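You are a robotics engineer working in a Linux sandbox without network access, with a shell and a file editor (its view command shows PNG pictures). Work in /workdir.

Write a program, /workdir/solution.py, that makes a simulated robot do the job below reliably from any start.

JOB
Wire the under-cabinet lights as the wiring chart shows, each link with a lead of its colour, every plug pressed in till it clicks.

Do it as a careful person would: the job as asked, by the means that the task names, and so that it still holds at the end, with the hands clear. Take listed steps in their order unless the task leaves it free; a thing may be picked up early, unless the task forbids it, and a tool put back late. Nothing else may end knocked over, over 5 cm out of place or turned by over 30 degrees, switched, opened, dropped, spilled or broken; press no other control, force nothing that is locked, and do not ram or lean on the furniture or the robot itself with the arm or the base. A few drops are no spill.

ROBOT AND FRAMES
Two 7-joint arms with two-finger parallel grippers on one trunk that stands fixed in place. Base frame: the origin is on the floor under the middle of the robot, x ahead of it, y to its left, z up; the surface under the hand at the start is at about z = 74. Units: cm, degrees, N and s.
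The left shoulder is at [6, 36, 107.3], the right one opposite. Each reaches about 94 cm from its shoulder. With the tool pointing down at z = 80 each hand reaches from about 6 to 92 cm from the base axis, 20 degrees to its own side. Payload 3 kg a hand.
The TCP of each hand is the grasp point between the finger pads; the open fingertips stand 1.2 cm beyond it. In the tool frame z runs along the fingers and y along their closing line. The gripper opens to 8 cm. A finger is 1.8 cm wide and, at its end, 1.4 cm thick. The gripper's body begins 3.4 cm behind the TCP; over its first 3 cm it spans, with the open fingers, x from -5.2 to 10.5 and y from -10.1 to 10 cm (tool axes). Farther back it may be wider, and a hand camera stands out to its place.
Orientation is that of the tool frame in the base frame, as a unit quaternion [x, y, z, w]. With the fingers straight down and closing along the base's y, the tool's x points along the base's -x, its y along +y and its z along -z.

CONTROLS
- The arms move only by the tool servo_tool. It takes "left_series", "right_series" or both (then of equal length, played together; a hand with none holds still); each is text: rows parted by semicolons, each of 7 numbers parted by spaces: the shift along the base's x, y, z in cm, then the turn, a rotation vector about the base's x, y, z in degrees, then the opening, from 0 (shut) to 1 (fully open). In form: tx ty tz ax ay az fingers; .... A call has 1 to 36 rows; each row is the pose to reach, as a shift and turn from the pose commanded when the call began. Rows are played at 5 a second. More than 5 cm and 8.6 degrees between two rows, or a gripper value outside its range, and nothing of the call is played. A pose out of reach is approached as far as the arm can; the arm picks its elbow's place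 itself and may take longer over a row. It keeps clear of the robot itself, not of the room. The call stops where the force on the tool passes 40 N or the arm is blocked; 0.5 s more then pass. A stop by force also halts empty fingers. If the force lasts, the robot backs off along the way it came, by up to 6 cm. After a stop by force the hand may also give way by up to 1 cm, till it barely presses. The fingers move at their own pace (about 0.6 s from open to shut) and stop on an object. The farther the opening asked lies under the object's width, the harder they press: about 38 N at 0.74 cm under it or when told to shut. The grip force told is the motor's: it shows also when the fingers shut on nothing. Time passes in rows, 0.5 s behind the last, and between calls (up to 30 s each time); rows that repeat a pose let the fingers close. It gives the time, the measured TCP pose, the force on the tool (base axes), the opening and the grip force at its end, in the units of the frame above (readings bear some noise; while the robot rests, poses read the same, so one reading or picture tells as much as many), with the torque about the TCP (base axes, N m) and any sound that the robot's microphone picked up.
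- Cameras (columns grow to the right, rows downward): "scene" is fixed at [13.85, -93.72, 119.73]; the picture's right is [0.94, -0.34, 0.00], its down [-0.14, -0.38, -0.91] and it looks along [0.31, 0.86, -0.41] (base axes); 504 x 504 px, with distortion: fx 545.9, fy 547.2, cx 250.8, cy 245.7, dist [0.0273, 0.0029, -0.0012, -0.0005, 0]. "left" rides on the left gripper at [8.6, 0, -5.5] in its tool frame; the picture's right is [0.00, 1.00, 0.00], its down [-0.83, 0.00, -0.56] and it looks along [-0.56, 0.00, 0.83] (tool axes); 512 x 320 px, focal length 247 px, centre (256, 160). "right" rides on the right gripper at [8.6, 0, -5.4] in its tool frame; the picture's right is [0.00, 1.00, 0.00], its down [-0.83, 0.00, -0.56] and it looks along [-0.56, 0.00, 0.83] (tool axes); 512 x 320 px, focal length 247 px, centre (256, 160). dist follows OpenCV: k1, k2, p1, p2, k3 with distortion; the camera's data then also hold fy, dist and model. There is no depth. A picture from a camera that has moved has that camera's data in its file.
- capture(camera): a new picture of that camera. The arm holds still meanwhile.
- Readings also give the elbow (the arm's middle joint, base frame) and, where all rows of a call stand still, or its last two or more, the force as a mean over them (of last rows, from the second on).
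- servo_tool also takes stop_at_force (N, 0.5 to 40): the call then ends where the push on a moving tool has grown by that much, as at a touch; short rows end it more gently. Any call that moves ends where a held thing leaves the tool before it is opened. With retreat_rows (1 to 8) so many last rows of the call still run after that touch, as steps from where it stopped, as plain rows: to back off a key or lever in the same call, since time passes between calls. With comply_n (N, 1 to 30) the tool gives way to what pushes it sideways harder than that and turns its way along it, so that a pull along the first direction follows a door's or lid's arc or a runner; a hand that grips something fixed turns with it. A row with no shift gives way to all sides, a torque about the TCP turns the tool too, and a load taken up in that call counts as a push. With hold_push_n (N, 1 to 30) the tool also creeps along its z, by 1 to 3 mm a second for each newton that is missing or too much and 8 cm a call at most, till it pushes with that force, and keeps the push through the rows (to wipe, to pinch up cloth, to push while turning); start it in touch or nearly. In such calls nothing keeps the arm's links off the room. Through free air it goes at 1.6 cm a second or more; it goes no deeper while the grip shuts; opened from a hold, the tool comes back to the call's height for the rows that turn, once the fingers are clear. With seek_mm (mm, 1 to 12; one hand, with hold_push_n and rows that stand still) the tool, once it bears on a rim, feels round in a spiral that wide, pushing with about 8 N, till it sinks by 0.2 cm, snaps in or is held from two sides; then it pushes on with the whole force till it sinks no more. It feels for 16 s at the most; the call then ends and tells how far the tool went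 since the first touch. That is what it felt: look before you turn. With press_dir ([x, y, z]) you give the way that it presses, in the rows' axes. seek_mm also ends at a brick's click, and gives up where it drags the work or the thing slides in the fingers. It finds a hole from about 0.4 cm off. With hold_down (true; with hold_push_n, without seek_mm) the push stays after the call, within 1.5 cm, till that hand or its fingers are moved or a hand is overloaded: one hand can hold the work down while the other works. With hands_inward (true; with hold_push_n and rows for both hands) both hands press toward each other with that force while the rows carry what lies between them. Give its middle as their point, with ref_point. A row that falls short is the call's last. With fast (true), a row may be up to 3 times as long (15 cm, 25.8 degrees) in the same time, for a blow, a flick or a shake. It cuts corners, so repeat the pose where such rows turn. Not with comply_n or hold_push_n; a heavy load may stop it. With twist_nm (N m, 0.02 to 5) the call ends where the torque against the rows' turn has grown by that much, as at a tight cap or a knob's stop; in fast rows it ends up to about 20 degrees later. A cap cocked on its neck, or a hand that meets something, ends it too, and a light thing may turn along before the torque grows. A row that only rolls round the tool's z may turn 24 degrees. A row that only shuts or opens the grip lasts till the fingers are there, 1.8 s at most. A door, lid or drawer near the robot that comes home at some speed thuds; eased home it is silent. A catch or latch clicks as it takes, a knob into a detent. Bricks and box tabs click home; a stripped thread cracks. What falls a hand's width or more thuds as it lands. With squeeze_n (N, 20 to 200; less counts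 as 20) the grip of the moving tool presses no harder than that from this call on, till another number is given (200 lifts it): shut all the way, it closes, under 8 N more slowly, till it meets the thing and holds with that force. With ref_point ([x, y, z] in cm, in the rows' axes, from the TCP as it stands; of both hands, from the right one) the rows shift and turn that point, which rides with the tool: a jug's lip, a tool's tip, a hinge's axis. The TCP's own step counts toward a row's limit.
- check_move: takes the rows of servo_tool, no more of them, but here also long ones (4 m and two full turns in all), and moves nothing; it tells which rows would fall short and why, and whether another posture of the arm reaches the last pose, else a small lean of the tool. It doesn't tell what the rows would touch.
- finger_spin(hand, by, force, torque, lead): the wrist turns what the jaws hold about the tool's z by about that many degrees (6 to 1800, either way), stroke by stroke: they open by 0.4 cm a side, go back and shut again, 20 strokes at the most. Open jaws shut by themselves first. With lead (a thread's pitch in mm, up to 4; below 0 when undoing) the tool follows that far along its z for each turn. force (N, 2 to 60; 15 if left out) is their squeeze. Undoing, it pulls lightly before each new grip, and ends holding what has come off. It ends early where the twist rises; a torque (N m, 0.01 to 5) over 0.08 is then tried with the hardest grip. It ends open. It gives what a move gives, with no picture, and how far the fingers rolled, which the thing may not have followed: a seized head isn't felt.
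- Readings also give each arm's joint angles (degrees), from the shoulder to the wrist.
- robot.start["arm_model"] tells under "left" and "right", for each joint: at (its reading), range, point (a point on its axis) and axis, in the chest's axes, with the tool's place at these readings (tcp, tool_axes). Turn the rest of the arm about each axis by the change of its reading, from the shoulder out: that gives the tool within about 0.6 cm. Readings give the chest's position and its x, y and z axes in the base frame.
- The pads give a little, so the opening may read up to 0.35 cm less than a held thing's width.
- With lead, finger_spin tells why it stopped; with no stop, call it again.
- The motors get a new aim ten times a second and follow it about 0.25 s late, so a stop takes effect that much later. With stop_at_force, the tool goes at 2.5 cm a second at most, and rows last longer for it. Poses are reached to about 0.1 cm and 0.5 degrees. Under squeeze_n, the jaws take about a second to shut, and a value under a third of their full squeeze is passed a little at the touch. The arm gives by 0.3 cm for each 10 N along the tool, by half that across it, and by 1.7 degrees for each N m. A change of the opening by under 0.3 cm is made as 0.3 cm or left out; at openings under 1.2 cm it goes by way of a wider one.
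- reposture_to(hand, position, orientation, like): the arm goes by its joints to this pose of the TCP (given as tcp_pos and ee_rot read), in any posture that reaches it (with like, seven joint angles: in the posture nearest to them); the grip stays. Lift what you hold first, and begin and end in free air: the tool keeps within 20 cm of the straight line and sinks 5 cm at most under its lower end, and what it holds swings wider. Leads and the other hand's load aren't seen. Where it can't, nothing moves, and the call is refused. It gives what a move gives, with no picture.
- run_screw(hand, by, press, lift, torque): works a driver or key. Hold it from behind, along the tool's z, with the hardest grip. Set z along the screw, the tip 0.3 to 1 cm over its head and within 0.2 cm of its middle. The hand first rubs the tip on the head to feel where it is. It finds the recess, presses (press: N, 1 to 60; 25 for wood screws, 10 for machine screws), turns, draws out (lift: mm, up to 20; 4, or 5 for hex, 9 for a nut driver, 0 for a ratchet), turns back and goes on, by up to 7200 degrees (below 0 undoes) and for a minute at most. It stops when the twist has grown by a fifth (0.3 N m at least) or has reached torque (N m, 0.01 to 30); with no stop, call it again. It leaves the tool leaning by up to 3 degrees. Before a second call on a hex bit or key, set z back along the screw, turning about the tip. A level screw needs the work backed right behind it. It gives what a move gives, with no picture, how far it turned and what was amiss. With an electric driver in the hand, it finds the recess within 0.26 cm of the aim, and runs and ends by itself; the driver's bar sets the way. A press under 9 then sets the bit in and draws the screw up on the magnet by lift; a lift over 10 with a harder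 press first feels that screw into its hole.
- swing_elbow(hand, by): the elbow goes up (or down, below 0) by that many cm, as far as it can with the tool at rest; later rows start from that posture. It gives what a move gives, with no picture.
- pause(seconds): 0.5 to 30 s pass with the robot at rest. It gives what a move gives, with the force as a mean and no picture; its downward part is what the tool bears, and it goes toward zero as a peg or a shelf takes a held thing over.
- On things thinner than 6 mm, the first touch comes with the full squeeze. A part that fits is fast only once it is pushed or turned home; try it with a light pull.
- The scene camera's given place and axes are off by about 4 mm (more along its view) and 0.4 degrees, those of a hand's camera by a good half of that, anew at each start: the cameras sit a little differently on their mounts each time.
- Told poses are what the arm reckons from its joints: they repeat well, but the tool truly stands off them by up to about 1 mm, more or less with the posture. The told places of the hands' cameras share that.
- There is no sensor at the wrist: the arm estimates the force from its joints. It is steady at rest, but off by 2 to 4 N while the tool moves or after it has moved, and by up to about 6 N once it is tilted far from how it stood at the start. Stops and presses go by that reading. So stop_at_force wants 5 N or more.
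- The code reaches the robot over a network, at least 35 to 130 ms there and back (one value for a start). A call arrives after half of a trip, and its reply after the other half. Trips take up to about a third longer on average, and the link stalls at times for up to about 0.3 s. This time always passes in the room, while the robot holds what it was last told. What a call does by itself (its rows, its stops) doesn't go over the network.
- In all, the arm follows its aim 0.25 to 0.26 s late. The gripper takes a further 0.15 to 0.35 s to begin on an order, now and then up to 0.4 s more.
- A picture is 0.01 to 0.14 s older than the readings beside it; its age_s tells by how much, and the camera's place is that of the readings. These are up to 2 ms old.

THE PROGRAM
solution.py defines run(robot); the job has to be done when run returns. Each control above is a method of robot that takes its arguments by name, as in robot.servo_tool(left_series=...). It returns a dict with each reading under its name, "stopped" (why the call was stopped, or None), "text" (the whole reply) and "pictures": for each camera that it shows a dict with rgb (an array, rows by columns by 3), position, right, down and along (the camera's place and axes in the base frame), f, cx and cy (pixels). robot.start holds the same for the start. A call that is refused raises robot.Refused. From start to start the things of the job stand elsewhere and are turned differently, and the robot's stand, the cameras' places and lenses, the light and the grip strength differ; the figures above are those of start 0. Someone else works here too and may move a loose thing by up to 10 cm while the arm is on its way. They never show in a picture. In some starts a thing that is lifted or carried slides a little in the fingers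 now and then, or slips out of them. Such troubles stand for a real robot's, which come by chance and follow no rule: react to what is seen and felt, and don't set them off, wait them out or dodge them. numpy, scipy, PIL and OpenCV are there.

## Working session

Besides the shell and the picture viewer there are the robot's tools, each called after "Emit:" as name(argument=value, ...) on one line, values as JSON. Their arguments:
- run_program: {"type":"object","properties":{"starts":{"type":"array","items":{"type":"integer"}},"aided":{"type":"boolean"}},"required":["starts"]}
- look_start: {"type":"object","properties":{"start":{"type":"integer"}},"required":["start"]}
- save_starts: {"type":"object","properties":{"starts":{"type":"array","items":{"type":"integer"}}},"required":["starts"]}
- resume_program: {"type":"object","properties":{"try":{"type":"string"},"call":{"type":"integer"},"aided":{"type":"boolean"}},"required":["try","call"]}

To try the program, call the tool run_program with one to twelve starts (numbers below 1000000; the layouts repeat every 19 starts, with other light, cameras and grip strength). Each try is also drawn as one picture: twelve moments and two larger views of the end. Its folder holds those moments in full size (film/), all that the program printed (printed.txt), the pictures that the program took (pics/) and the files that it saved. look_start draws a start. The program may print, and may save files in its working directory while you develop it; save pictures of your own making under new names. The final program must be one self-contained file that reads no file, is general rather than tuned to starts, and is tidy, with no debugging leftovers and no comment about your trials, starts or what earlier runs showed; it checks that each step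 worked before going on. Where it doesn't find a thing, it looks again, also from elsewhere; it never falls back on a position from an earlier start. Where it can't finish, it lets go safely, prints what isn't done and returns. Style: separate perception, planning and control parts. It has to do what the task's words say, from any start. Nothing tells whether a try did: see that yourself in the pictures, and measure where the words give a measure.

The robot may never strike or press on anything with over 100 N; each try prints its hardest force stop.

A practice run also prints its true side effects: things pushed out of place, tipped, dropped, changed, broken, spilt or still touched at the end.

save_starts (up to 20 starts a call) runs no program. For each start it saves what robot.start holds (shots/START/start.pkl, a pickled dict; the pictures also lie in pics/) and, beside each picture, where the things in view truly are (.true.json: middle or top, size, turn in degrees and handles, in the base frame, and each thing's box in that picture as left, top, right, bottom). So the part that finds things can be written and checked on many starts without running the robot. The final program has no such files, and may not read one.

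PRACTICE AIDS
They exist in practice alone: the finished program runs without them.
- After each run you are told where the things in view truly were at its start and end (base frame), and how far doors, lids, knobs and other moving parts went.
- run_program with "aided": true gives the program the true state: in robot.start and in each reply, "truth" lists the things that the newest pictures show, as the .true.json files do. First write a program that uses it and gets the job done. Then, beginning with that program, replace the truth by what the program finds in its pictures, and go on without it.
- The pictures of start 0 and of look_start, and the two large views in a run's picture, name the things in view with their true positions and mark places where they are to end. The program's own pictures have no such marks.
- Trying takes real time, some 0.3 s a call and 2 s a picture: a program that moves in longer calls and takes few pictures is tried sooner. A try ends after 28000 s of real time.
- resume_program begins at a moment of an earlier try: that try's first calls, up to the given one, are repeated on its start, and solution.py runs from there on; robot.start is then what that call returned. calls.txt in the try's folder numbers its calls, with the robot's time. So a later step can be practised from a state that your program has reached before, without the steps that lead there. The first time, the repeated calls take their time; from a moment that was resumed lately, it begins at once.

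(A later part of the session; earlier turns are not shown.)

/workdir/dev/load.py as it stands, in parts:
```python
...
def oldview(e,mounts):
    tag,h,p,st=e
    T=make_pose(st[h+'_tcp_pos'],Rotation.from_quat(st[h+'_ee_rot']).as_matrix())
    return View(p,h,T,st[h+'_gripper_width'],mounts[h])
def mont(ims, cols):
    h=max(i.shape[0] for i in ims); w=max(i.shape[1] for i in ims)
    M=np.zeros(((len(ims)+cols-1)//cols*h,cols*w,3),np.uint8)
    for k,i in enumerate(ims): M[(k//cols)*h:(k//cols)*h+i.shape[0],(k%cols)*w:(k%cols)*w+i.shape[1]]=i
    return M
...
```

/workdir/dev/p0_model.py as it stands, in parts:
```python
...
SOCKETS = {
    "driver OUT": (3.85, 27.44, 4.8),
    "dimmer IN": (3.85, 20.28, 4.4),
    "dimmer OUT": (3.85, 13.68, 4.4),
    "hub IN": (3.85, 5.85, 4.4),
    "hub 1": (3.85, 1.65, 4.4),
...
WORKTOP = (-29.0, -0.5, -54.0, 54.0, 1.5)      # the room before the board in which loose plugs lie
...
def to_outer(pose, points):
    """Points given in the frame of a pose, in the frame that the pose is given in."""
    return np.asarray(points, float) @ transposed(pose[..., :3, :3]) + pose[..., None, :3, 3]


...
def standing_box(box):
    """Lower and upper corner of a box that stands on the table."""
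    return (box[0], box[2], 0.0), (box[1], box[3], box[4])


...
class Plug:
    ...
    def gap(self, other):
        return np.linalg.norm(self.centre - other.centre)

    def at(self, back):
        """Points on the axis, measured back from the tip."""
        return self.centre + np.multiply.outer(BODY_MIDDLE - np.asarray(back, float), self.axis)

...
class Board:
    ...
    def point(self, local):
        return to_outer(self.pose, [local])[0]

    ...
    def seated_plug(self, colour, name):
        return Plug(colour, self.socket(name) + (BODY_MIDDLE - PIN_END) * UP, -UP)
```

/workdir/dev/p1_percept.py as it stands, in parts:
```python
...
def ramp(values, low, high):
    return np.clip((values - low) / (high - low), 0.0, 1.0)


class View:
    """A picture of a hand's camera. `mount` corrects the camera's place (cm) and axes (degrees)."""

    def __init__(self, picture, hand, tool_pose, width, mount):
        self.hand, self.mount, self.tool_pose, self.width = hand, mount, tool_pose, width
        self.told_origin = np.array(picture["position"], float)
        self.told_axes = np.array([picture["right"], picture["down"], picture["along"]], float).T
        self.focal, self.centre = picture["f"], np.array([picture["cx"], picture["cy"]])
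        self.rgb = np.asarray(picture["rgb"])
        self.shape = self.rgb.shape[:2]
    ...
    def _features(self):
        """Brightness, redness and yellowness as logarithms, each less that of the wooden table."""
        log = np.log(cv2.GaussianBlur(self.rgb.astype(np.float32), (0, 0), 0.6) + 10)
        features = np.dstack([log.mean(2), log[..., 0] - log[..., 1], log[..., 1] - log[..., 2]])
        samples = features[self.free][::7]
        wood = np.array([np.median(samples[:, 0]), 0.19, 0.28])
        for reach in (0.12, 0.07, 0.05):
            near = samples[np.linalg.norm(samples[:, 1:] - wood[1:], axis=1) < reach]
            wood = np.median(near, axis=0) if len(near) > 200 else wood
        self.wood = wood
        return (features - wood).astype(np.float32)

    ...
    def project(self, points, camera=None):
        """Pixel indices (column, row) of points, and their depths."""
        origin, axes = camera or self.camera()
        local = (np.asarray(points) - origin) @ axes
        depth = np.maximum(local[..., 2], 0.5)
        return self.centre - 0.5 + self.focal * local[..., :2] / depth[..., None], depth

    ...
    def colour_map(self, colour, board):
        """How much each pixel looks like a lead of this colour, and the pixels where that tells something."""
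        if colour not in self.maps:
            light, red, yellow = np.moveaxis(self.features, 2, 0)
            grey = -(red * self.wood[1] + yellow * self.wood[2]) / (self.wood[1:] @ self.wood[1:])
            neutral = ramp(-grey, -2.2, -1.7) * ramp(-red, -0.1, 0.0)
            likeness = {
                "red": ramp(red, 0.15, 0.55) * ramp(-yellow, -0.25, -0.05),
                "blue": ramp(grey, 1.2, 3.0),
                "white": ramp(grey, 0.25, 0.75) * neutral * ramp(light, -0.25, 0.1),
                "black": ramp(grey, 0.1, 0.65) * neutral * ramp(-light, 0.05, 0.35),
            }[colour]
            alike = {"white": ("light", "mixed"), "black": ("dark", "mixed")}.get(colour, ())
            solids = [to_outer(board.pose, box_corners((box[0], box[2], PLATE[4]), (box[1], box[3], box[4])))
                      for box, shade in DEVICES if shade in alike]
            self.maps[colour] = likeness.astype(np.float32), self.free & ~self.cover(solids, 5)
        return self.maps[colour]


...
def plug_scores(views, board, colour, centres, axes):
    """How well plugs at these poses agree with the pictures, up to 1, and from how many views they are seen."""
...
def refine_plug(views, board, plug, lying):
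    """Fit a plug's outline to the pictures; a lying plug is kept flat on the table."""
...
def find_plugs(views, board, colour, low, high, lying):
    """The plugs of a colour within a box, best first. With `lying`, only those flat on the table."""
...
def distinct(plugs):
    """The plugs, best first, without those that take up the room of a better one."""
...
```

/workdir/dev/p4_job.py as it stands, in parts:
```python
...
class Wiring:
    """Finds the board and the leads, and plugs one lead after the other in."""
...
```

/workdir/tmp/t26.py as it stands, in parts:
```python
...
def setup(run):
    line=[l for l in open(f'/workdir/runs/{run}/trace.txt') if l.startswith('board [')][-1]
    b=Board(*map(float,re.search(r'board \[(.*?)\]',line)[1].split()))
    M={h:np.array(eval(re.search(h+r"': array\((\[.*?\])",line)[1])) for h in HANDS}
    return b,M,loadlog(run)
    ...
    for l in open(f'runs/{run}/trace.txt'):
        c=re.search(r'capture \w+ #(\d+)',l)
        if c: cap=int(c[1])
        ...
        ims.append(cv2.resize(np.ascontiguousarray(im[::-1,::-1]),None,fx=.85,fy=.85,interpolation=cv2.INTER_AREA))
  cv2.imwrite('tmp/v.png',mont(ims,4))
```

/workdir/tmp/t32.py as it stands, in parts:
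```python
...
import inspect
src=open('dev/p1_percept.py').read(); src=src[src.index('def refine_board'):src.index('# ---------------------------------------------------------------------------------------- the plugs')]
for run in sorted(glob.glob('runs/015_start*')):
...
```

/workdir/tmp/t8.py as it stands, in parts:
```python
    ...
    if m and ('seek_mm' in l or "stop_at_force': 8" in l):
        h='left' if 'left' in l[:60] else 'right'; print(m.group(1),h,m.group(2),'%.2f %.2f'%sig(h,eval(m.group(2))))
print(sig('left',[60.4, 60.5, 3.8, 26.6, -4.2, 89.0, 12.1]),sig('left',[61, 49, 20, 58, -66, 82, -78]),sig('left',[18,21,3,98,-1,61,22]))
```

```bash
cd /workdir && python - <<'E'
import re
p='dev/p1_percept.py'; s=open(p).read()
s=s.replace('''class View:
    """A picture''','''WOOD = np.array([0.19, 0.28])       # the table's redness and yellowness in neutral light


class View:
    """A picture''',1)
s=s.replace("wood = np.array([np.median(samples[:, 0]), 0.19, 0.28])","wood = np.r_[np.median(samples[:, 0]), WOOD]")
s=s.replace("        self.wood = wood\n","")
s=s.replace("grey = -(red * self.wood[1] + yellow * self.wood[2]) / (self.wood[1:] @ self.wood[1:])","grey = -self.features[..., 1:] @ WOOD / (WOOD @ WOOD)")
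s=s.replace('"blue": ramp(grey, 1.2, 3.0)','"blue": ramp(grey, 1.15, 2.7)')
open(p,'w').write(s)
E
cat > tmp/t42.py <<'E'
exec(open('/workdir/tmp/t26.py').read().split("if __name__")[0])
runs=sorted(d.split('/')[-1] for d in glob.glob('runs/0[12][1-9]_*') if d.split('/')[-1][:3] in('015','021','011'))
for run in runs:
    try: b,M,L=setup(run)
    except Exception as e: continue
    V=[oldview(e,M) for e in L[1:11] if e[1]!='scene']
    low,high=to_outer(b.pose,standing_box(WORKTOP))
    print(run,*[(col[:3],[round(float(p.score),2) for p in find_plugs(V,b,col,low,high,True)]) for col in ('blue','red','black','white')])
E
time python tmp/t42.py
```

```text
011_start30 ('blu', [0.97, 0.97]) ('red', [0.99, 0.99, 0.56]) ('bla', [0.87, 0.83]) ('whi', [0.99, 0.98, 0.97, 0.95, 0.91, 0.9, 0.62, 0.59, 0.57, 0.57])
011_start31 ('blu', [0.88, 0.72]) ('red', [0.89, 0.89]) ('bla', [0.89, 0.88]) ('whi', [0.8, 0.79, 0.77, 0.74, 0.72, 0.72, 0.7, 0.6, 0.57, 0.57])
011_start32 ('blu', [0.99, 0.99]) ('red', [0.99, 0.98]) ('bla', [0.89, 0.86]) ('whi', [0.99, 0.99, 0.99, 0.99, 0.97, 0.95])
011_start33 ('blu', [0.96, 0.95]) ('red', [0.99, 0.99, 0.55]) ('bla', [0.79, 0.76]) ('whi', [0.99, 0.99, 0.98, 0.97, 0.97, 0.96, 0.65, 0.59, 0.58, 0.55])
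011_start34 ('blu', [0.59, 0.59]) ('red', [0.77, 0.69]) ('bla', [0.83, 0.77]) ('whi', [0.95, 0.94, 0.75, 0.75, 0.58])
011_start35 ('blu', [0.9, 0.89]) ('red', [0.97, 0.96]) ('bla', [0.92, 0.88]) ('whi', [0.97, 0.96, 0.92, 0.92, 0.85, 0.83, 0.57])
011_start36 ('blu', [0.99, 0.98]) ('red', [0.99, 0.98, 0.56]) ('bla', [0.92, 0.87]) ('whi', [0.99, 0.99, 0.98, 0.96, 0.92, 0.86, 0.66, 0.57])
011_start37 ('blu', [0.97, 0.92]) ('red', [0.97, 0.94, 0.56]) ('bla', [0.89, 0.88]) ('whi', [0.99, 0.99, 0.99, 0.98, 0.97, 0.96, 0.62, 0.6, 0.59, 0.58, 0.58, 0.57, 0.55])
015_start50 ('blu', [0.94, 0.93]) ('red', [0.99, 0.98]) ('bla', [0.94, 0.89]) ('whi', [0.99, 0.99, 0.98, 0.96, 0.95, 0.95, 0.63, 0.61, 0.57, 0.57, 0.57, 0.56, 0.56, 0.55])
015_start51 ('blu', [0.97, 0.97]) ('red', [0.99, 0.98]) ('bla', [0.91, 0.84]) ('whi', [0.99, 0.99, 0.99, 0.99, 0.98, 0.96, 0.64, 0.63, 0.58, 0.56, 0.56])
015_start52 ('blu', [0.99, 0.96]) ('red', [0.99, 0.99]) ('bla', [0.79, 0.78]) ('whi', [0.98, 0.98, 0.98, 0.97, 0.96, 0.94, 0.7, 0.63, 0.61, 0.61, 0.59])
015_start53 ('blu', [0.98, 0.94]) ('red', [0.98, 0.96, 0.57]) ('bla', [0.94, 0.86]) ('whi', [0.99, 0.99, 0.99, 0.98, 0.93, 0.92, 0.63, 0.57, 0.57, 0.57, 0.56, 0.55])
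015_start54 ('blu', [0.99, 0.99]) ('red', [0.99, 0.99]) ('bla', [0.94, 0.91]) ('whi', [0.99, 0.99, 0.97, 0.95, 0.91, 0.9, 0.67])
015_start55 ('blu', [0.98, 0.98]) ('red', [0.99, 0.98]) ('bla', [0.91, 0.88]) ('whi', [0.99, 0.98, 0.98, 0.96, 0.92, 0.89, 0.56])
015_start56 ('blu', [0.95, 0.94]) ('red', [0.98, 0.98]) ('bla', [0.92, 0.92]) ('whi', [0.99, 0.99, 0.98, 0.98, 0.98, 0.97, 0.61, 0.58, 0.58, 0.58, 0.57, 0.56])
015_start57 ('blu', [0.98, 0.94]) ('red', [0.99, 0.99]) ('bla', [0.88, 0.81]) ('whi', [0.98, 0.98, 0.97, 0.96, 0.96, 0.95, 0.56, 0.56, 0.55])
015_start58 ('blu', [0.98, 0.98]) ('red', [0.98, 0.96]) ('bla', [0.86, 0.79]) ('whi', [0.99, 0.99, 0.96, 0.95, 0.94, 0.92, 0.63, 0.58, 0.58, 0.57, 0.57, 0.57, 0.56, 0.55])
015_start59 ('blu', [0.97, 0.97]) ('red', [0.99, 0.99]) ('bla', [0.95, 0.93]) ('whi', [0.99, 0.99, 0.99, 0.99, 0.98, 0.98, 0.6, 0.59, 0.58, 0.57])
015_start60 ('blu', [0.98, 0.91]) ('red', [0.99, 0.98]) ('bla', [0.94, 0.93]) ('whi', [0.99, 0.99, 0.97, 0.97, 0.94, 0.93, 0.63, 0.6, 0.57, 0.56, 0.56, 0.55])
015_start61 ('blu', [0.98, 0.93]) ('red', [0.99, 0.96, 0.66, 0.57]) ('bla', [0.85, 0.8]) ('whi', [0.99, 0.99, 0.99, 0.98, 0.96, 0.96, 0.58, 0.55])
021_start76 ('blu', [0.98, 0.96]) ('red', [0.99, 0.99, 0.55]) ('bla', [0.88, 0.85]) ('whi', [0.98, 0.98, 0.97, 0.96, 0.93, 0.92, 0.59, 0.58, 0.57, 0.57, 0.57, 0.55])
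021_start79 ('blu', [0.97, 0.96]) ('red', [0.99, 0.99, 0.55]) ('bla', [0.95, 0.92]) ('whi', [0.99, 0.99, 0.99, 0.96, 0.96, 0.92, 0.65, 0.61, 0.58, 0.57, 0.57, 0.55])
021_start80 ('blu', [0.95, 0.92]) ('red', [0.99, 0.99, 0.61]) ('bla', [0.84, 0.74]) ('whi', [0.99, 0.99, 0.97, 0.96, 0.94, 0.93, 0.63, 0.61, 0.58, 0.55])
021_start81 ('blu', [0.98, 0.95]) ('red', [0.97, 0.9]) ('bla', [0.94, 0.9]) ('whi', [0.99, 0.99, 0.98, 0.98, 0.98, 0.94, 0.56, 0.55])
021_start83 ('blu', [0.98, 0.97]) ('red', [0.98, 0.98, 0.55]) ('bla', [0.96, 0.92]) ('whi', [0.98, 0.98, 0.97, 0.96, 0.96, 0.96, 0.57, 0.55])
021_start84 ('blu', [0.98, 0.98]) ('red', [0.99, 0.98, 0.55]) ('bla', [0.95, 0.91]) ('whi', [0.99, 0.99, 0.99, 0.98, 0.98, 0.97, 0.56, 0.56, 0.55])
021_start85 ('blu', [0.96, 0.94]) ('red', [0.99, 0.97]) ('bla', [0.83, 0.82]) ('whi', [0.99, 0.99, 0.98, 0.97, 0.97, 0.95, 0.64, 0.63])
021_start86 ('blu', [0.99, 0.7]) ('red', [0.99, 0.98, 0.66, 0.65]) ('bla', [0.95, 0.94]) ('whi', [0.99, 0.99, 0.99, 0.98, 0.97, 0.96, 0.61, 0.58, 0.56, 0.56, 0.55])
021_start90 ('blu', [0.96, 0.96]) ('red', [0.99, 0.99]) ('bla', [0.8, 0.79]) ('whi', [0.99, 0.98, 0.98, 0.98, 0.95, 0.95, 0.66, 0.56])
021_start91 ('blu', [0.98, 0.95]) ('red', [0.98, 0.98]) ('bla', [0.93, 0.89]) ('whi', [0.99, 0.99, 0.99, 0.99, 0.9, 0.89, 0.62, 0.58, 0.58, 0.56, 0.56])
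021_start92 ('blu', [0.97, 0.97]) ('red', [0.99, 0.99]) ('bla', [0.93, 0.93]) ('whi', [0.99, 0.99, 0.98, 0.96, 0.95, 0.93, 0.67, 0.65, 0.63, 0.61, 0.59, 0.58, 0.57])
021_start93 ('blu', [0.98, 0.98]) ('red', [0.99, 0.97]) ('bla', [0.91, 0.9]) ('whi', [0.99, 0.99, 0.98, 0.96, 0.93, 0.87, 0.59, 0.57])
real	1m13.039s
user	1m10.653s
sys	0m1.455s
```

```bash
cd /workdir && cat > tmp/t43.py <<'E'
exec(open('/workdir/tmp/t26.py').read().split("if __name__")[0])
ims=[]
for run in ['021_start80','015_start52','021_start90','021_start85','011_start33','021_start86']:
    b,M,L=setup(run); col='black' if run!='021_start86' else 'blue'
    V=[oldview(e,M) for e in L[1:11] if e[1]!='scene']
    low,high=to_outer(b.pose,standing_box(WORKTOP))
    P=find_plugs(V,b,col,low,high,True)[:2]; c=(P[0].centre+P[1].centre)/2
    k=0
    for v in V:
        sc=[plug_scores([v],b,col,p.centre,p.axis) for p in P]
        if min(s[1] for s in sc)<.5 or k==3: continue
        k+=1
        px=v.project(c)[0].round().astype(int)
        crop=lambda im: cv2.resize(cv2.getRectSubPix(im,(100,100),(float(px[0]),float(px[1]))),(250,250),interpolation=cv2.INTER_CUBIC)
        a=crop(np.ascontiguousarray(v.rgb[:,:,::-1])); m=crop(np.dstack([(v.colour_map(col,b)[0]*255).astype('u1')]*3))
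        cv2.putText(a,run[-2:]+' %.2f %.2f'%(sc[0][0],sc[1][0]),(3,15),0,.5,(0,255,255),1); ims+=[a,m]
    ims+=[np.zeros((250,250,3),'u1')]*(6-2*k)
cv2.imwrite('tmp/v.png',mont(ims,6))
E
python tmp/t43.py
```

```text
(no output)
```

View /workdir/tmp/v.png

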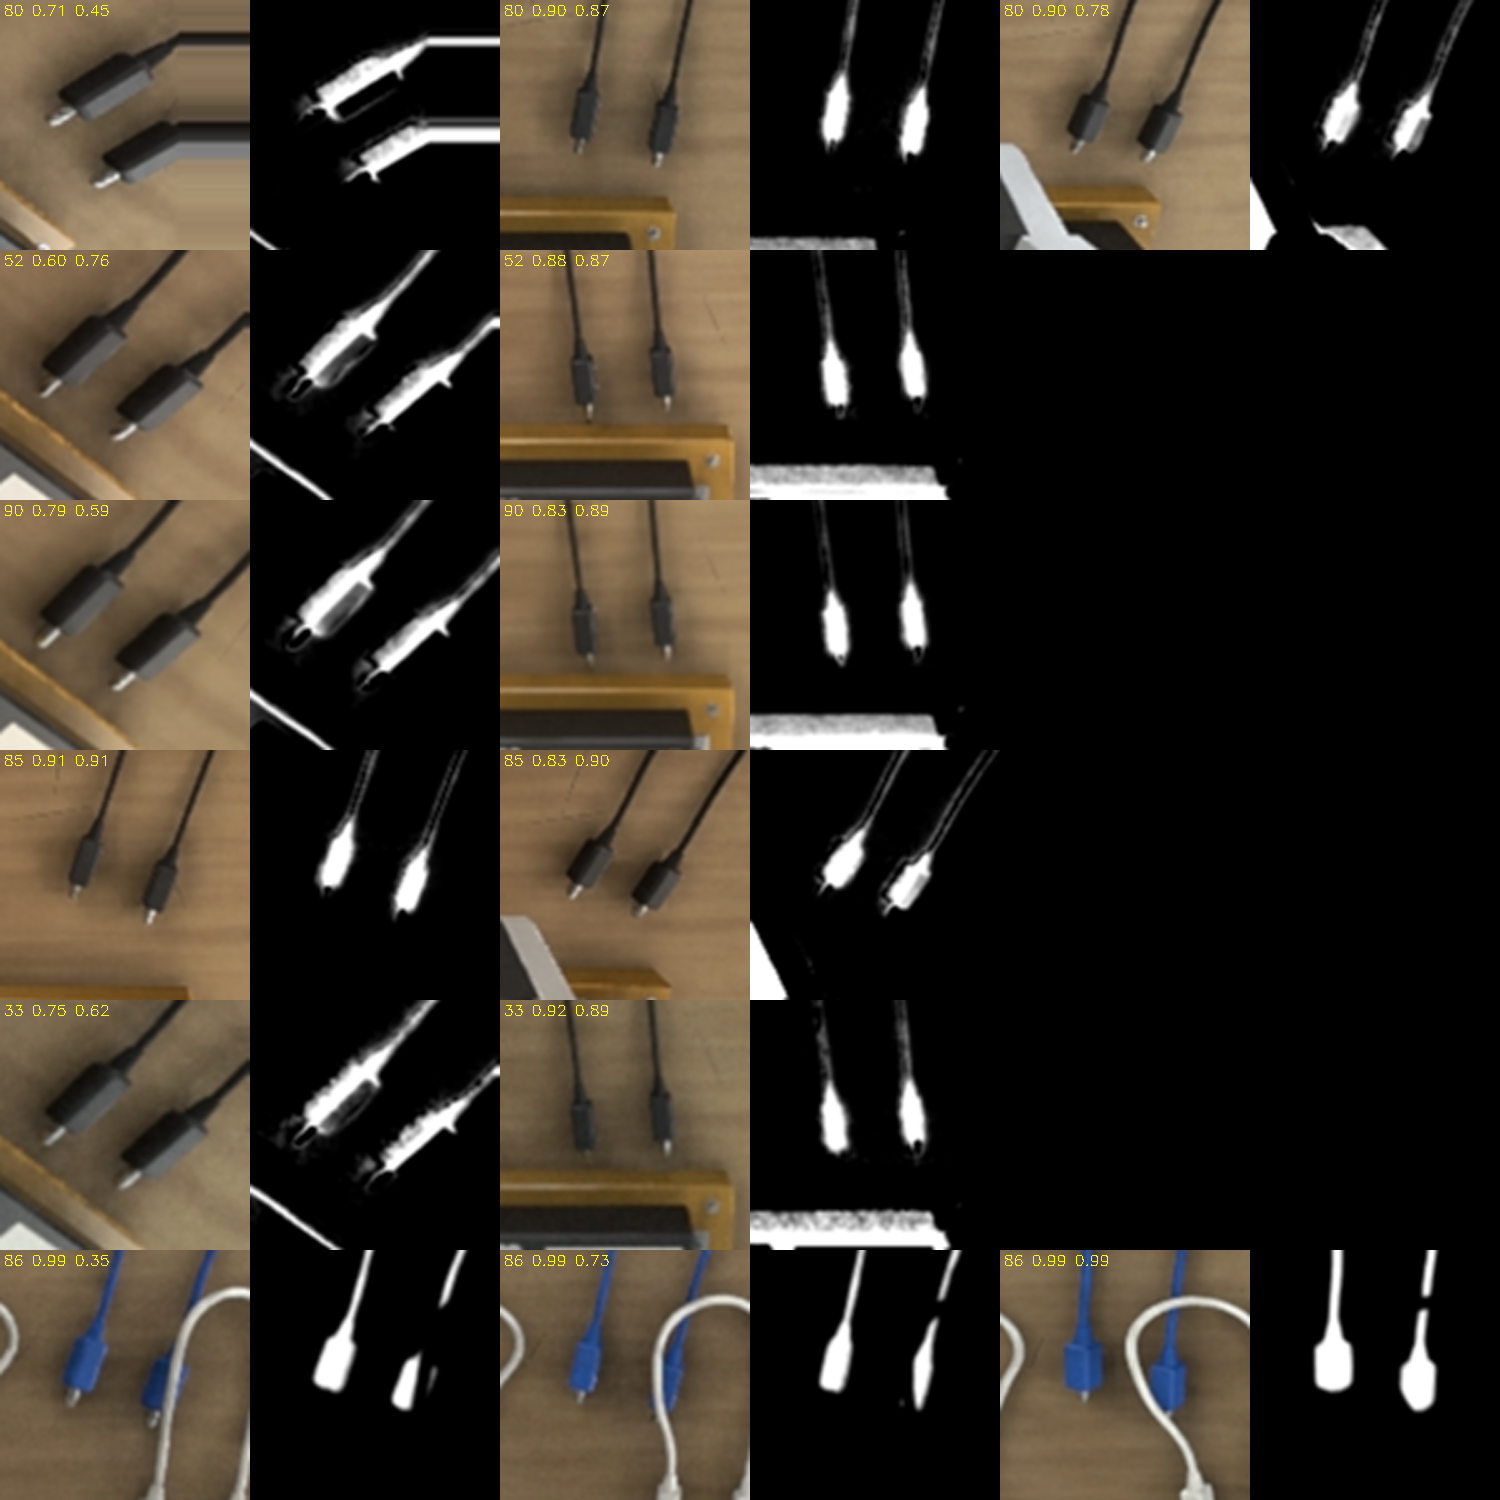

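```bash
cd /workdir && cat > tmp/t44.py <<'E'
exec(open('/workdir/tmp/t26.py').read().split("if __name__")[0])
col=sys.argv[1]
if len(sys.argv)>2:
    src=open('dev/p1_percept.py').read(); src=re.sub(r'"%s": .*'%col+'\n','"%s": %s,\n'%(col,sys.argv[2]),src,1); exec(src)
runs=sorted(d.split('/')[-1] for d in glob.glob('runs/0[12][1-9]_*') if d.split('/')[-1][:3] in('015','021'))
E=[];E2=[]
for run in runs:
    b,M,L=setup(run); cap=0; cur=None; done=False
    def truth(e): return [t for t in e[3]['truth'] or [] if 'plug' in t['name'] and col in t['name']]
    V=[oldview(e,M) for e in L[1:11] if e[1]!='scene']; T=sum((truth(e) for e in L[1:11]),[])
    low,high=to_outer(b.pose,standing_box(WORKTOP)); P=find_plugs(V,b,col,low,high,True)
    out=[round(float(p.score),2) for p in P]
    for p in P[:2]:
        if T:
            p=refine_plug(V,b,p,True); t=min(T,key=lambda t:np.linalg.norm(p.at(2.4)-t['centre'])); E2.append(np.linalg.norm((p.at(2.4)-t['centre'])[:2]))
    for l in open(f'runs/{run}/trace.txt'):
        c=re.search(r'capture \w+ #(\d+)',l)
        if c: cap=int(c[1])
        if l.startswith('====='): cur=eval(l[6:l.find(')')+1])
        if l.startswith('free') and cur[0]==col and not done:
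            done=True; V=[oldview(e,M) for e in L[cap-3:cap+1]]; T=sum((truth(e) for e in L[cap-3:cap+1]),[])
            w=Wiring.__new__(Wiring); w.board=b; w.seated={cur[1]:b.seated_plug(col,cur[1])}
            target=b.point(np.add(SOCKETS[cur[1]],(-6,0,-2.5)))
            lo=np.r_[(target-[14,16,0])[:2],74.4]; P=[p for p in find_plugs(V,b,col,lo,target+[14,16,8],False) if p.gap(w.seated[cur[1]])>2.5]
            P=distinct([refine_plug(V,b,p,False) for p in P[:6]])
            s=''
            for p in P[:3]:
                e=min([p.at(2.4)-t['centre'] for t in T] or [np.zeros(3)],key=np.linalg.norm); s+=' | %.2f %s'%(p.score,e.round(2) if np.linalg.norm(e)<2 else 'false')
            if P and T:
                e=min([P[0].at(2.4)-t['centre'] for t in T],key=np.linalg.norm); E.append(np.r_[e,P[0].score])
            print(run,out,s)
E=np.array(E); print('median abs',np.median(abs(E),0),'mean',E.mean(0),'max',abs(E).max(0),'min score',E[:,3].min(),'lying err',np.percentile(E2,[50,90,100]))
E
(python tmp/t44.py black > tmp/o1.txt &  python tmp/t44.py black "neutral * np.maximum(ramp(grey, 0.1, 0.65) * ramp(-light, -0.3, -0.05), ramp(-light, 0.55, 0.95))" > tmp/o2.txt; wait); cat tmp/o1.txt tmp/o2.txt
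```

```text
015_start50 [0.94, 0.89]  | 0.86 [-0.07  0.05  0.18] | 0.62 false
015_start51 [0.91, 0.84]  | 0.92 [-0.12 -0.02  0.11] | 0.50 false
015_start52 [0.79, 0.78]  | 0.90 [-0.09  0.03 -0.05] | 0.58 false
015_start53 [0.94, 0.86]  | 0.87 [ 0.02 -0.14  0.21] | 0.52 false
015_start54 [0.94, 0.91]  | 0.88 [-0.09 -0.02  0.19]
015_start55 [0.91, 0.88]  | 0.87 [0.03 0.07 0.14] | 0.47 false
015_start56 [0.92, 0.92]  | 0.88 [-0.09  0.07  0.17] | 0.58 false
015_start57 [0.88, 0.81]  | 0.94 [ 0.04  0.06 -0.02] | 0.60 false
015_start58 [0.86, 0.79]  | 0.89 [-0.11  0.07  0.18] | 0.53 false
015_start59 [0.95, 0.93]  | 0.85 [-0.04  0.02  0.04] | 0.50 false
015_start60 [0.94, 0.93]  | 0.94 [ 0.13 -0.19 -0.03] | 0.48 false
015_start61 [0.85, 0.8]  | 0.81 [-0.03 -0.1   0.1 ] | 0.65 false
021_start76 [0.88, 0.85]  | 0.82 [0.03 0.01 0.08] | 0.59 false
021_start79 [0.95, 0.92]  | 0.98 [-0.01 -0.    0.19] | 0.60 false
021_start80 [0.84, 0.74]  | 0.97 [ 0.01  0.08 -0.04] | 0.45 false
021_start81 [0.94, 0.9]  | 0.92 [-0.16  0.04  0.25] | 0.62 false
021_start83 [0.96, 0.92]  | 0.86 [-0.01  0.08  0.1 ]
021_start84 [0.95, 0.91]  | 0.97 [ 0.04 -0.01  0.04]
021_start85 [0.83, 0.82]  | 0.91 [0.02 0.15 0.09] | 0.03 false
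021_start86 [0.95, 0.94]  | 0.94 [0.01 0.03 0.08] | 0.56 false
021_start90 [0.8, 0.79]  | 0.92 [-0.03  0.15  0.11] | 0.47 false
021_start91 [0.93, 0.89]  | 0.96 [ 0.08 -0.05  0.02] | 0.42 false
021_start92 [0.93, 0.93]  | 0.89 [0.05 0.04 0.02] | 0.48 false
021_start93 [0.91, 0.9]  | 0.93 [-0.07 -0.11  0.12]
median abs [0.04 0.06 0.1  0.91] mean [-0.02  0.01  0.09  0.9 ] max [0.16 0.19 0.25 0.98] min score 0.8068275274956924 lying err [0.16 0.3  0.43]
015_start50 [0.96, 0.96, 0.57, 0.56]  | 0.97 [0.09 0.04 0.04] | 0.57 false | 0.42 false
015_start51 [0.98, 0.97]  | 0.95 [-0.1  -0.04  0.15] | 0.66 false | 0.41 false
015_start52 [0.97, 0.97, 0.55]  | 0.91 [-0.06  0.02 -0.08] | 0.62 false | 0.56 false
015_start53 [0.96, 0.96]  | 0.94 [ 0.05 -0.16  0.24] | 0.66 false | 0.35 false
015_start54 [0.98, 0.95]  | 0.99 [-0.03 -0.04  0.13] | 0.61 false | 0.43 false
015_start55 [0.96, 0.92]  | 0.96 [0.08 0.06 0.16] | 0.69 false | 0.59 false
015_start56 [0.98, 0.96]  | 0.96 [0.02 0.01 0.08] | 0.75 false | 0.48 false
015_start57 [0.97, 0.94]  | 0.86 [ 0.09  0.04 -0.05] | 0.69 false | 0.41 false
015_start58 [0.97, 0.94]  | 0.96 [0.03 0.04 0.08] | 0.73 false | 0.41 false
015_start59 [0.97, 0.97]  | 0.91 [ 0.09 -0.01 -0.04] | 0.62 false | 0.38 false
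015_start60 [0.95, 0.94]  | 0.93 [ 0.15 -0.21 -0.05] | 0.69 false | 0.36 false
015_start61 [0.98, 0.94]  | 0.89 [ 0.1  -0.14 -0.01] | 0.70 false | 0.40 false
021_start76 [0.96, 0.94]  | 0.96 [0.02 0.01 0.18] | 0.61 false | 0.38 false
021_start79 [0.98, 0.98]  | 0.84 [ 0.07 -0.03  0.06] | 0.49 false | 0.47 false
021_start80 [0.97, 0.92]  | 0.86 [ 0.03  0.09 -0.02] | 0.67 false | 0.58 false
021_start81 [0.98, 0.98]  | 0.99 [-0.1   0.02  0.16] | 0.61 false | 0.58 false
021_start83 [0.98, 0.94]  | 0.98 [ 0.11  0.03 -0.03] | 0.73 false | 0.60 false
021_start84 [0.99, 0.96]  | 0.89 [ 0.08 -0.01  0.02] | 0.72 false | 0.03 false
021_start85 [0.93, 0.91, 0.58, 0.57]  | 0.91 [0.07 0.14 0.05] | 0.67 false | 0.41 false
021_start86 [0.99, 0.98]  | 0.96 [0.11 0.03 0.03] | 0.63 false | 0.42 false
021_start90 [0.96, 0.95]  | 0.98 [0.04 0.11 0.07] | 0.58 false | 0.42 false
021_start91 [0.96, 0.95]  | 0.86 [ 0.17 -0.08 -0.09] | 0.54 false | 0.48 false
021_start92 [0.98, 0.96]  | 0.99 [ 0.11  0.02 -0.01] | 0.77 false | 0.32 false
021_start93 [0.97, 0.95, 0.57]  | 0.97 [-0.06 -0.11  0.19] | 0.56 false | 0.54 false
median abs [0.08 0.04 0.07 0.96] mean [ 0.05 -0.01  0.05  0.93] max [0.17 0.21 0.24 0.99] min score 0.8354597967854358 lying err [0.12 0.22 0.27]/workdir/tmp/t44.py:4: DeprecationWarning: 'count' is passed as positional argument
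  src=open('dev/p1_percept.py').read(); src=re.sub(r'"%s": .*'%col+'\n','"%s": %s,\n'%(col,sys.argv[2]),src,1); exec(src)
```

```bash
cd /workdir && sed -i "s/else 'false')/else 'false %s %s'%(to_inner(b.pose,[p.centre])[0].round(1),p.axis.round(1)))/; s/for p in P\[:3\]:/for p in P[:2]:/; s/,src,1)/,src,count=1)/" tmp/t44.py && (python tmp/t44.py black "neutral * np.maximum(ramp(grey, 0.1, 0.65) * ramp(-light, -0.3, -0.05), ramp(-light, 0.55, 0.95))" > tmp/o1.txt &  python tmp/t44.py black "neutral * np.maximum(ramp(grey, 0.2, 0.7) * ramp(-light, -0.2, 0.1), ramp(-light, 0.6, 1.0))" > tmp/o2.txt; wait); cat tmp/o1.txt tmp/o2.txt
```

```text
015_start50 [0.96, 0.96, 0.57, 0.56]  | 0.97 [0.09 0.04 0.04] | 0.57 false [ 9.  14.7  3.8] [ 0.6 -0.7 -0.4]
015_start51 [0.98, 0.97]  | 0.95 [-0.1  -0.04  0.15] | 0.66 false [10.1 14.2  2.5] [-0.8 -0.1  0.6]
015_start52 [0.97, 0.97, 0.55]  | 0.91 [-0.06  0.02 -0.08] | 0.62 false [ 8.5 15.4  3.9] [-0.6  0.6  0.5]
015_start53 [0.96, 0.96]  | 0.94 [ 0.05 -0.16  0.24] | 0.66 false [10.3 15.   2.3] [-0.3  0.9  0.2]
015_start54 [0.98, 0.95]  | 0.99 [-0.03 -0.04  0.13] | 0.61 false [ 9.9 14.3  2.4] [ 0.4 -0.8 -0.4]
015_start55 [0.96, 0.92]  | 0.96 [0.08 0.06 0.16] | 0.69 false [ 9.4 15.6  3.1] [-0.1  1.   0.1]
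015_start56 [0.98, 0.96]  | 0.96 [0.02 0.01 0.08] | 0.75 false [10.  15.2  2.6] [-0.2  1.   0.2]
015_start57 [0.97, 0.94]  | 0.86 [ 0.09  0.04 -0.05] | 0.69 false [10.2 14.9  2.4] [-0.6 -0.6  0.5]
015_start58 [0.97, 0.94]  | 0.96 [0.03 0.04 0.08] | 0.73 false [10.3 14.3  2.3] [-0.7 -0.2  0.7]
015_start59 [0.97, 0.97]  | 0.91 [ 0.09 -0.01 -0.04] | 0.62 false [ 9.9 14.7  2.7] [ 0.1 -1.  -0. ]
015_start60 [0.95, 0.94]  | 0.93 [ 0.15 -0.21 -0.05] | 0.69 false [10.5 14.1  2. ] [-0.7 -0.1  0.7]
015_start61 [0.98, 0.94]  | 0.89 [ 0.1  -0.14 -0.01] | 0.70 false [ 9.5 15.6  3. ] [-0.2  1.   0.2]
021_start76 [0.96, 0.94]  | 0.96 [0.02 0.01 0.18] | 0.61 false [ 9.9 14.6  2.8] [-0.5 -0.6  0.7]
021_start79 [0.98, 0.98]  | 0.84 [ 0.07 -0.03  0.06] | 0.49 false [10.6 13.9  2.2] [-0.8 -0.1  0.7]
021_start80 [0.97, 0.92]  | 0.86 [ 0.03  0.09 -0.02] | 0.67 false [10.2 14.3  2.4] [-0.7 -0.4  0.6]
021_start81 [0.98, 0.98]  | 0.99 [-0.1   0.02  0.16] | 0.61 false [ 9.5 15.6  3.1] [-0.   1.   0.1]
021_start83 [0.98, 0.94]  | 0.98 [ 0.11  0.03 -0.03] | 0.73 false [ 8.5 16.1  3.8] [-0.7  0.1  0.7]
021_start84 [0.99, 0.96]  | 0.89 [ 0.08 -0.01  0.02] | 0.72 false [ 9.3 15.7  3.1] [-0.6  0.6  0.5]
021_start85 [0.93, 0.91, 0.58, 0.57]  | 0.91 [0.07 0.14 0.05] | 0.67 false [ 9.6 15.5  2.9] [-0.1  1.   0.1]
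021_start86 [0.99, 0.98]  | 0.96 [0.11 0.03 0.03] | 0.63 false [ 9.  15.   3.4] [-0.6  0.6  0.6]
021_start90 [0.96, 0.95]  | 0.98 [0.04 0.11 0.07] | 0.58 false [10.3 14.4  2.5] [-0.8 -0.1  0.6]
021_start91 [0.96, 0.95]  | 0.86 [ 0.17 -0.08 -0.09] | 0.54 false [ 1.1 20.4  3.8] [ 0.7 -0.4  0.6]
021_start92 [0.98, 0.96]  | 0.99 [ 0.11  0.02 -0.01] | 0.77 false [ 8.4 15.9  3.8] [-0.7  0.4  0.6]
021_start93 [0.97, 0.95, 0.57]  | 0.97 [-0.06 -0.11  0.19] | 0.56 false [ 7.9 16.7  4.5] [-0.4  0.8  0.5]
median abs [0.08 0.04 0.07 0.96] mean [ 0.05 -0.01  0.05  0.93] max [0.17 0.21 0.24 0.99] min score 0.8354597967854358 lying err [0.12 0.22 0.27]
015_start50 [0.94, 0.94]  | 0.97 [0.11 0.04 0.04] | 0.65 false [10.4 14.5  2.2] [ 0.5 -0.7 -0.5]
015_start51 [0.97, 0.97]  | 0.96 [-0.09 -0.05  0.16] | 0.66 false [ 9.6 15.7  2.8] [-0.7  0.5  0.5]
015_start52 [0.98, 0.95]  | 0.93 [-0.06  0.02 -0.06] | 0.61 false [ 8.7 15.8  3.6] [-0.7  0.3  0.6]
015_start53 [0.97, 0.96]  | 0.94 [ 0.05 -0.16  0.24] | 0.62 false [10.3 14.8  2.2] [ 0.7  0.4 -0.6]
015_start54 [0.99, 0.95]  | 0.99 [-0.02 -0.04  0.12] | 0.62 false [10.2 14.   2.1] [-0.8 -0.   0.6]
015_start55 [0.95, 0.91]  | 0.96 [0.11 0.06 0.13] | 0.62 false [10.2 15.2  2.4] [-0.3  0.9  0.3]
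015_start56 [0.96, 0.94]  | 0.96 [0.04 0.01 0.06] | 0.68 false [10.3 14.4  2.3] [ 0.5 -0.7 -0.4]
015_start57 [0.97, 0.93]  | 0.92 [ 0.1   0.03 -0.03] | 0.62 false [10.1 15.8  2.4] [-0.6  0.5  0.6]
015_start58 [0.97, 0.96]  | 0.97 [0.05 0.04 0.07] | 0.65 false [ 9.9 14.9  2.6] [-0.7  0.3  0.6]
015_start59 [0.96, 0.96]  | 0.89 [ 0.13 -0.01 -0.06] | 0.58 false [11.4 14.   1.3] [ 0.7 -0.5 -0.6]
015_start60 [0.93, 0.92]  | 0.94 [ 0.17 -0.22 -0.07] | 0.68 false [11.  14.3  1.7] [ 0.5 -0.7 -0.4]
015_start61 [0.95, 0.94]  | 0.86 [ 0.13 -0.13 -0.01] | 0.56 false [10.3 14.7  2.2] [ 0. -1.  0.]
021_start76 [0.95, 0.92]  | 0.95 [0.06 0.02 0.15] | 0.57 false [10.5 14.5  2. ] [ 0.6 -0.7 -0.5]
021_start79 [0.98, 0.97]  | 0.91 [ 0.07 -0.03  0.06] | 0.67 false [10.8 14.1  1.8] [ 0.5 -0.7 -0.4]
021_start80 [0.95, 0.89]  | 0.90 [ 0.05  0.07 -0.03] | 0.67 false [10.1 15.5  2.4] [-0.6  0.6  0.5]
021_start81 [0.99, 0.98]  | 0.99 [-0.09  0.02  0.14] | 0.62 false [10.6 14.2  2. ] [ 0.6 -0.7 -0.5]
021_start83 [0.99, 0.95]  | 0.98 [ 0.12  0.03 -0.04] | 0.61 false [10.1 15.1  2.4] [-0.7  0.3  0.6]
021_start84 [0.99, 0.98]  | 0.94 [ 0.09 -0.02  0.02] | 0.62 false [10.6 14.9  2. ] [ 0.8  0.2 -0.6]
021_start85 [0.95, 0.91]  | 0.94 [0.09 0.12 0.09] | 0.59 false [11.2 16.3  8.4] [-0.8 -0.   0.6]
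021_start86 [0.98, 0.97]  | 0.96 [0.13 0.03 0.03] | 0.61 false [10.7 14.2  1.9] [ 0.5 -0.8 -0.4]
021_start90 [0.95, 0.92]  | 0.98 [0.06 0.11 0.06] | 0.61 false [10.1 15.   2.5] [-0.7  0.3  0.6]
021_start91 [0.97, 0.95]  | 0.90 [ 0.17 -0.09 -0.07] | 0.47 false [11.  14.7  1.7] [ 0.4 -0.9 -0.3]
021_start92 [0.98, 0.95]  | 0.98 [ 0.13  0.02 -0.02] | 0.66 false [10.4 14.4  2.1] [ 0.5 -0.7 -0.5]
021_start93 [0.97, 0.96]  | 0.97 [-0.05 -0.12  0.17] | 0.61 false [10.4 14.5  2.2] [ 0.4 -0.8 -0.3]
median abs [0.09 0.04 0.06 0.95] mean [ 0.06 -0.01  0.05  0.94] max [0.17 0.22 0.24 0.99] min score 0.8564856839304671 lying err [0.13 0.22 0.27]
```

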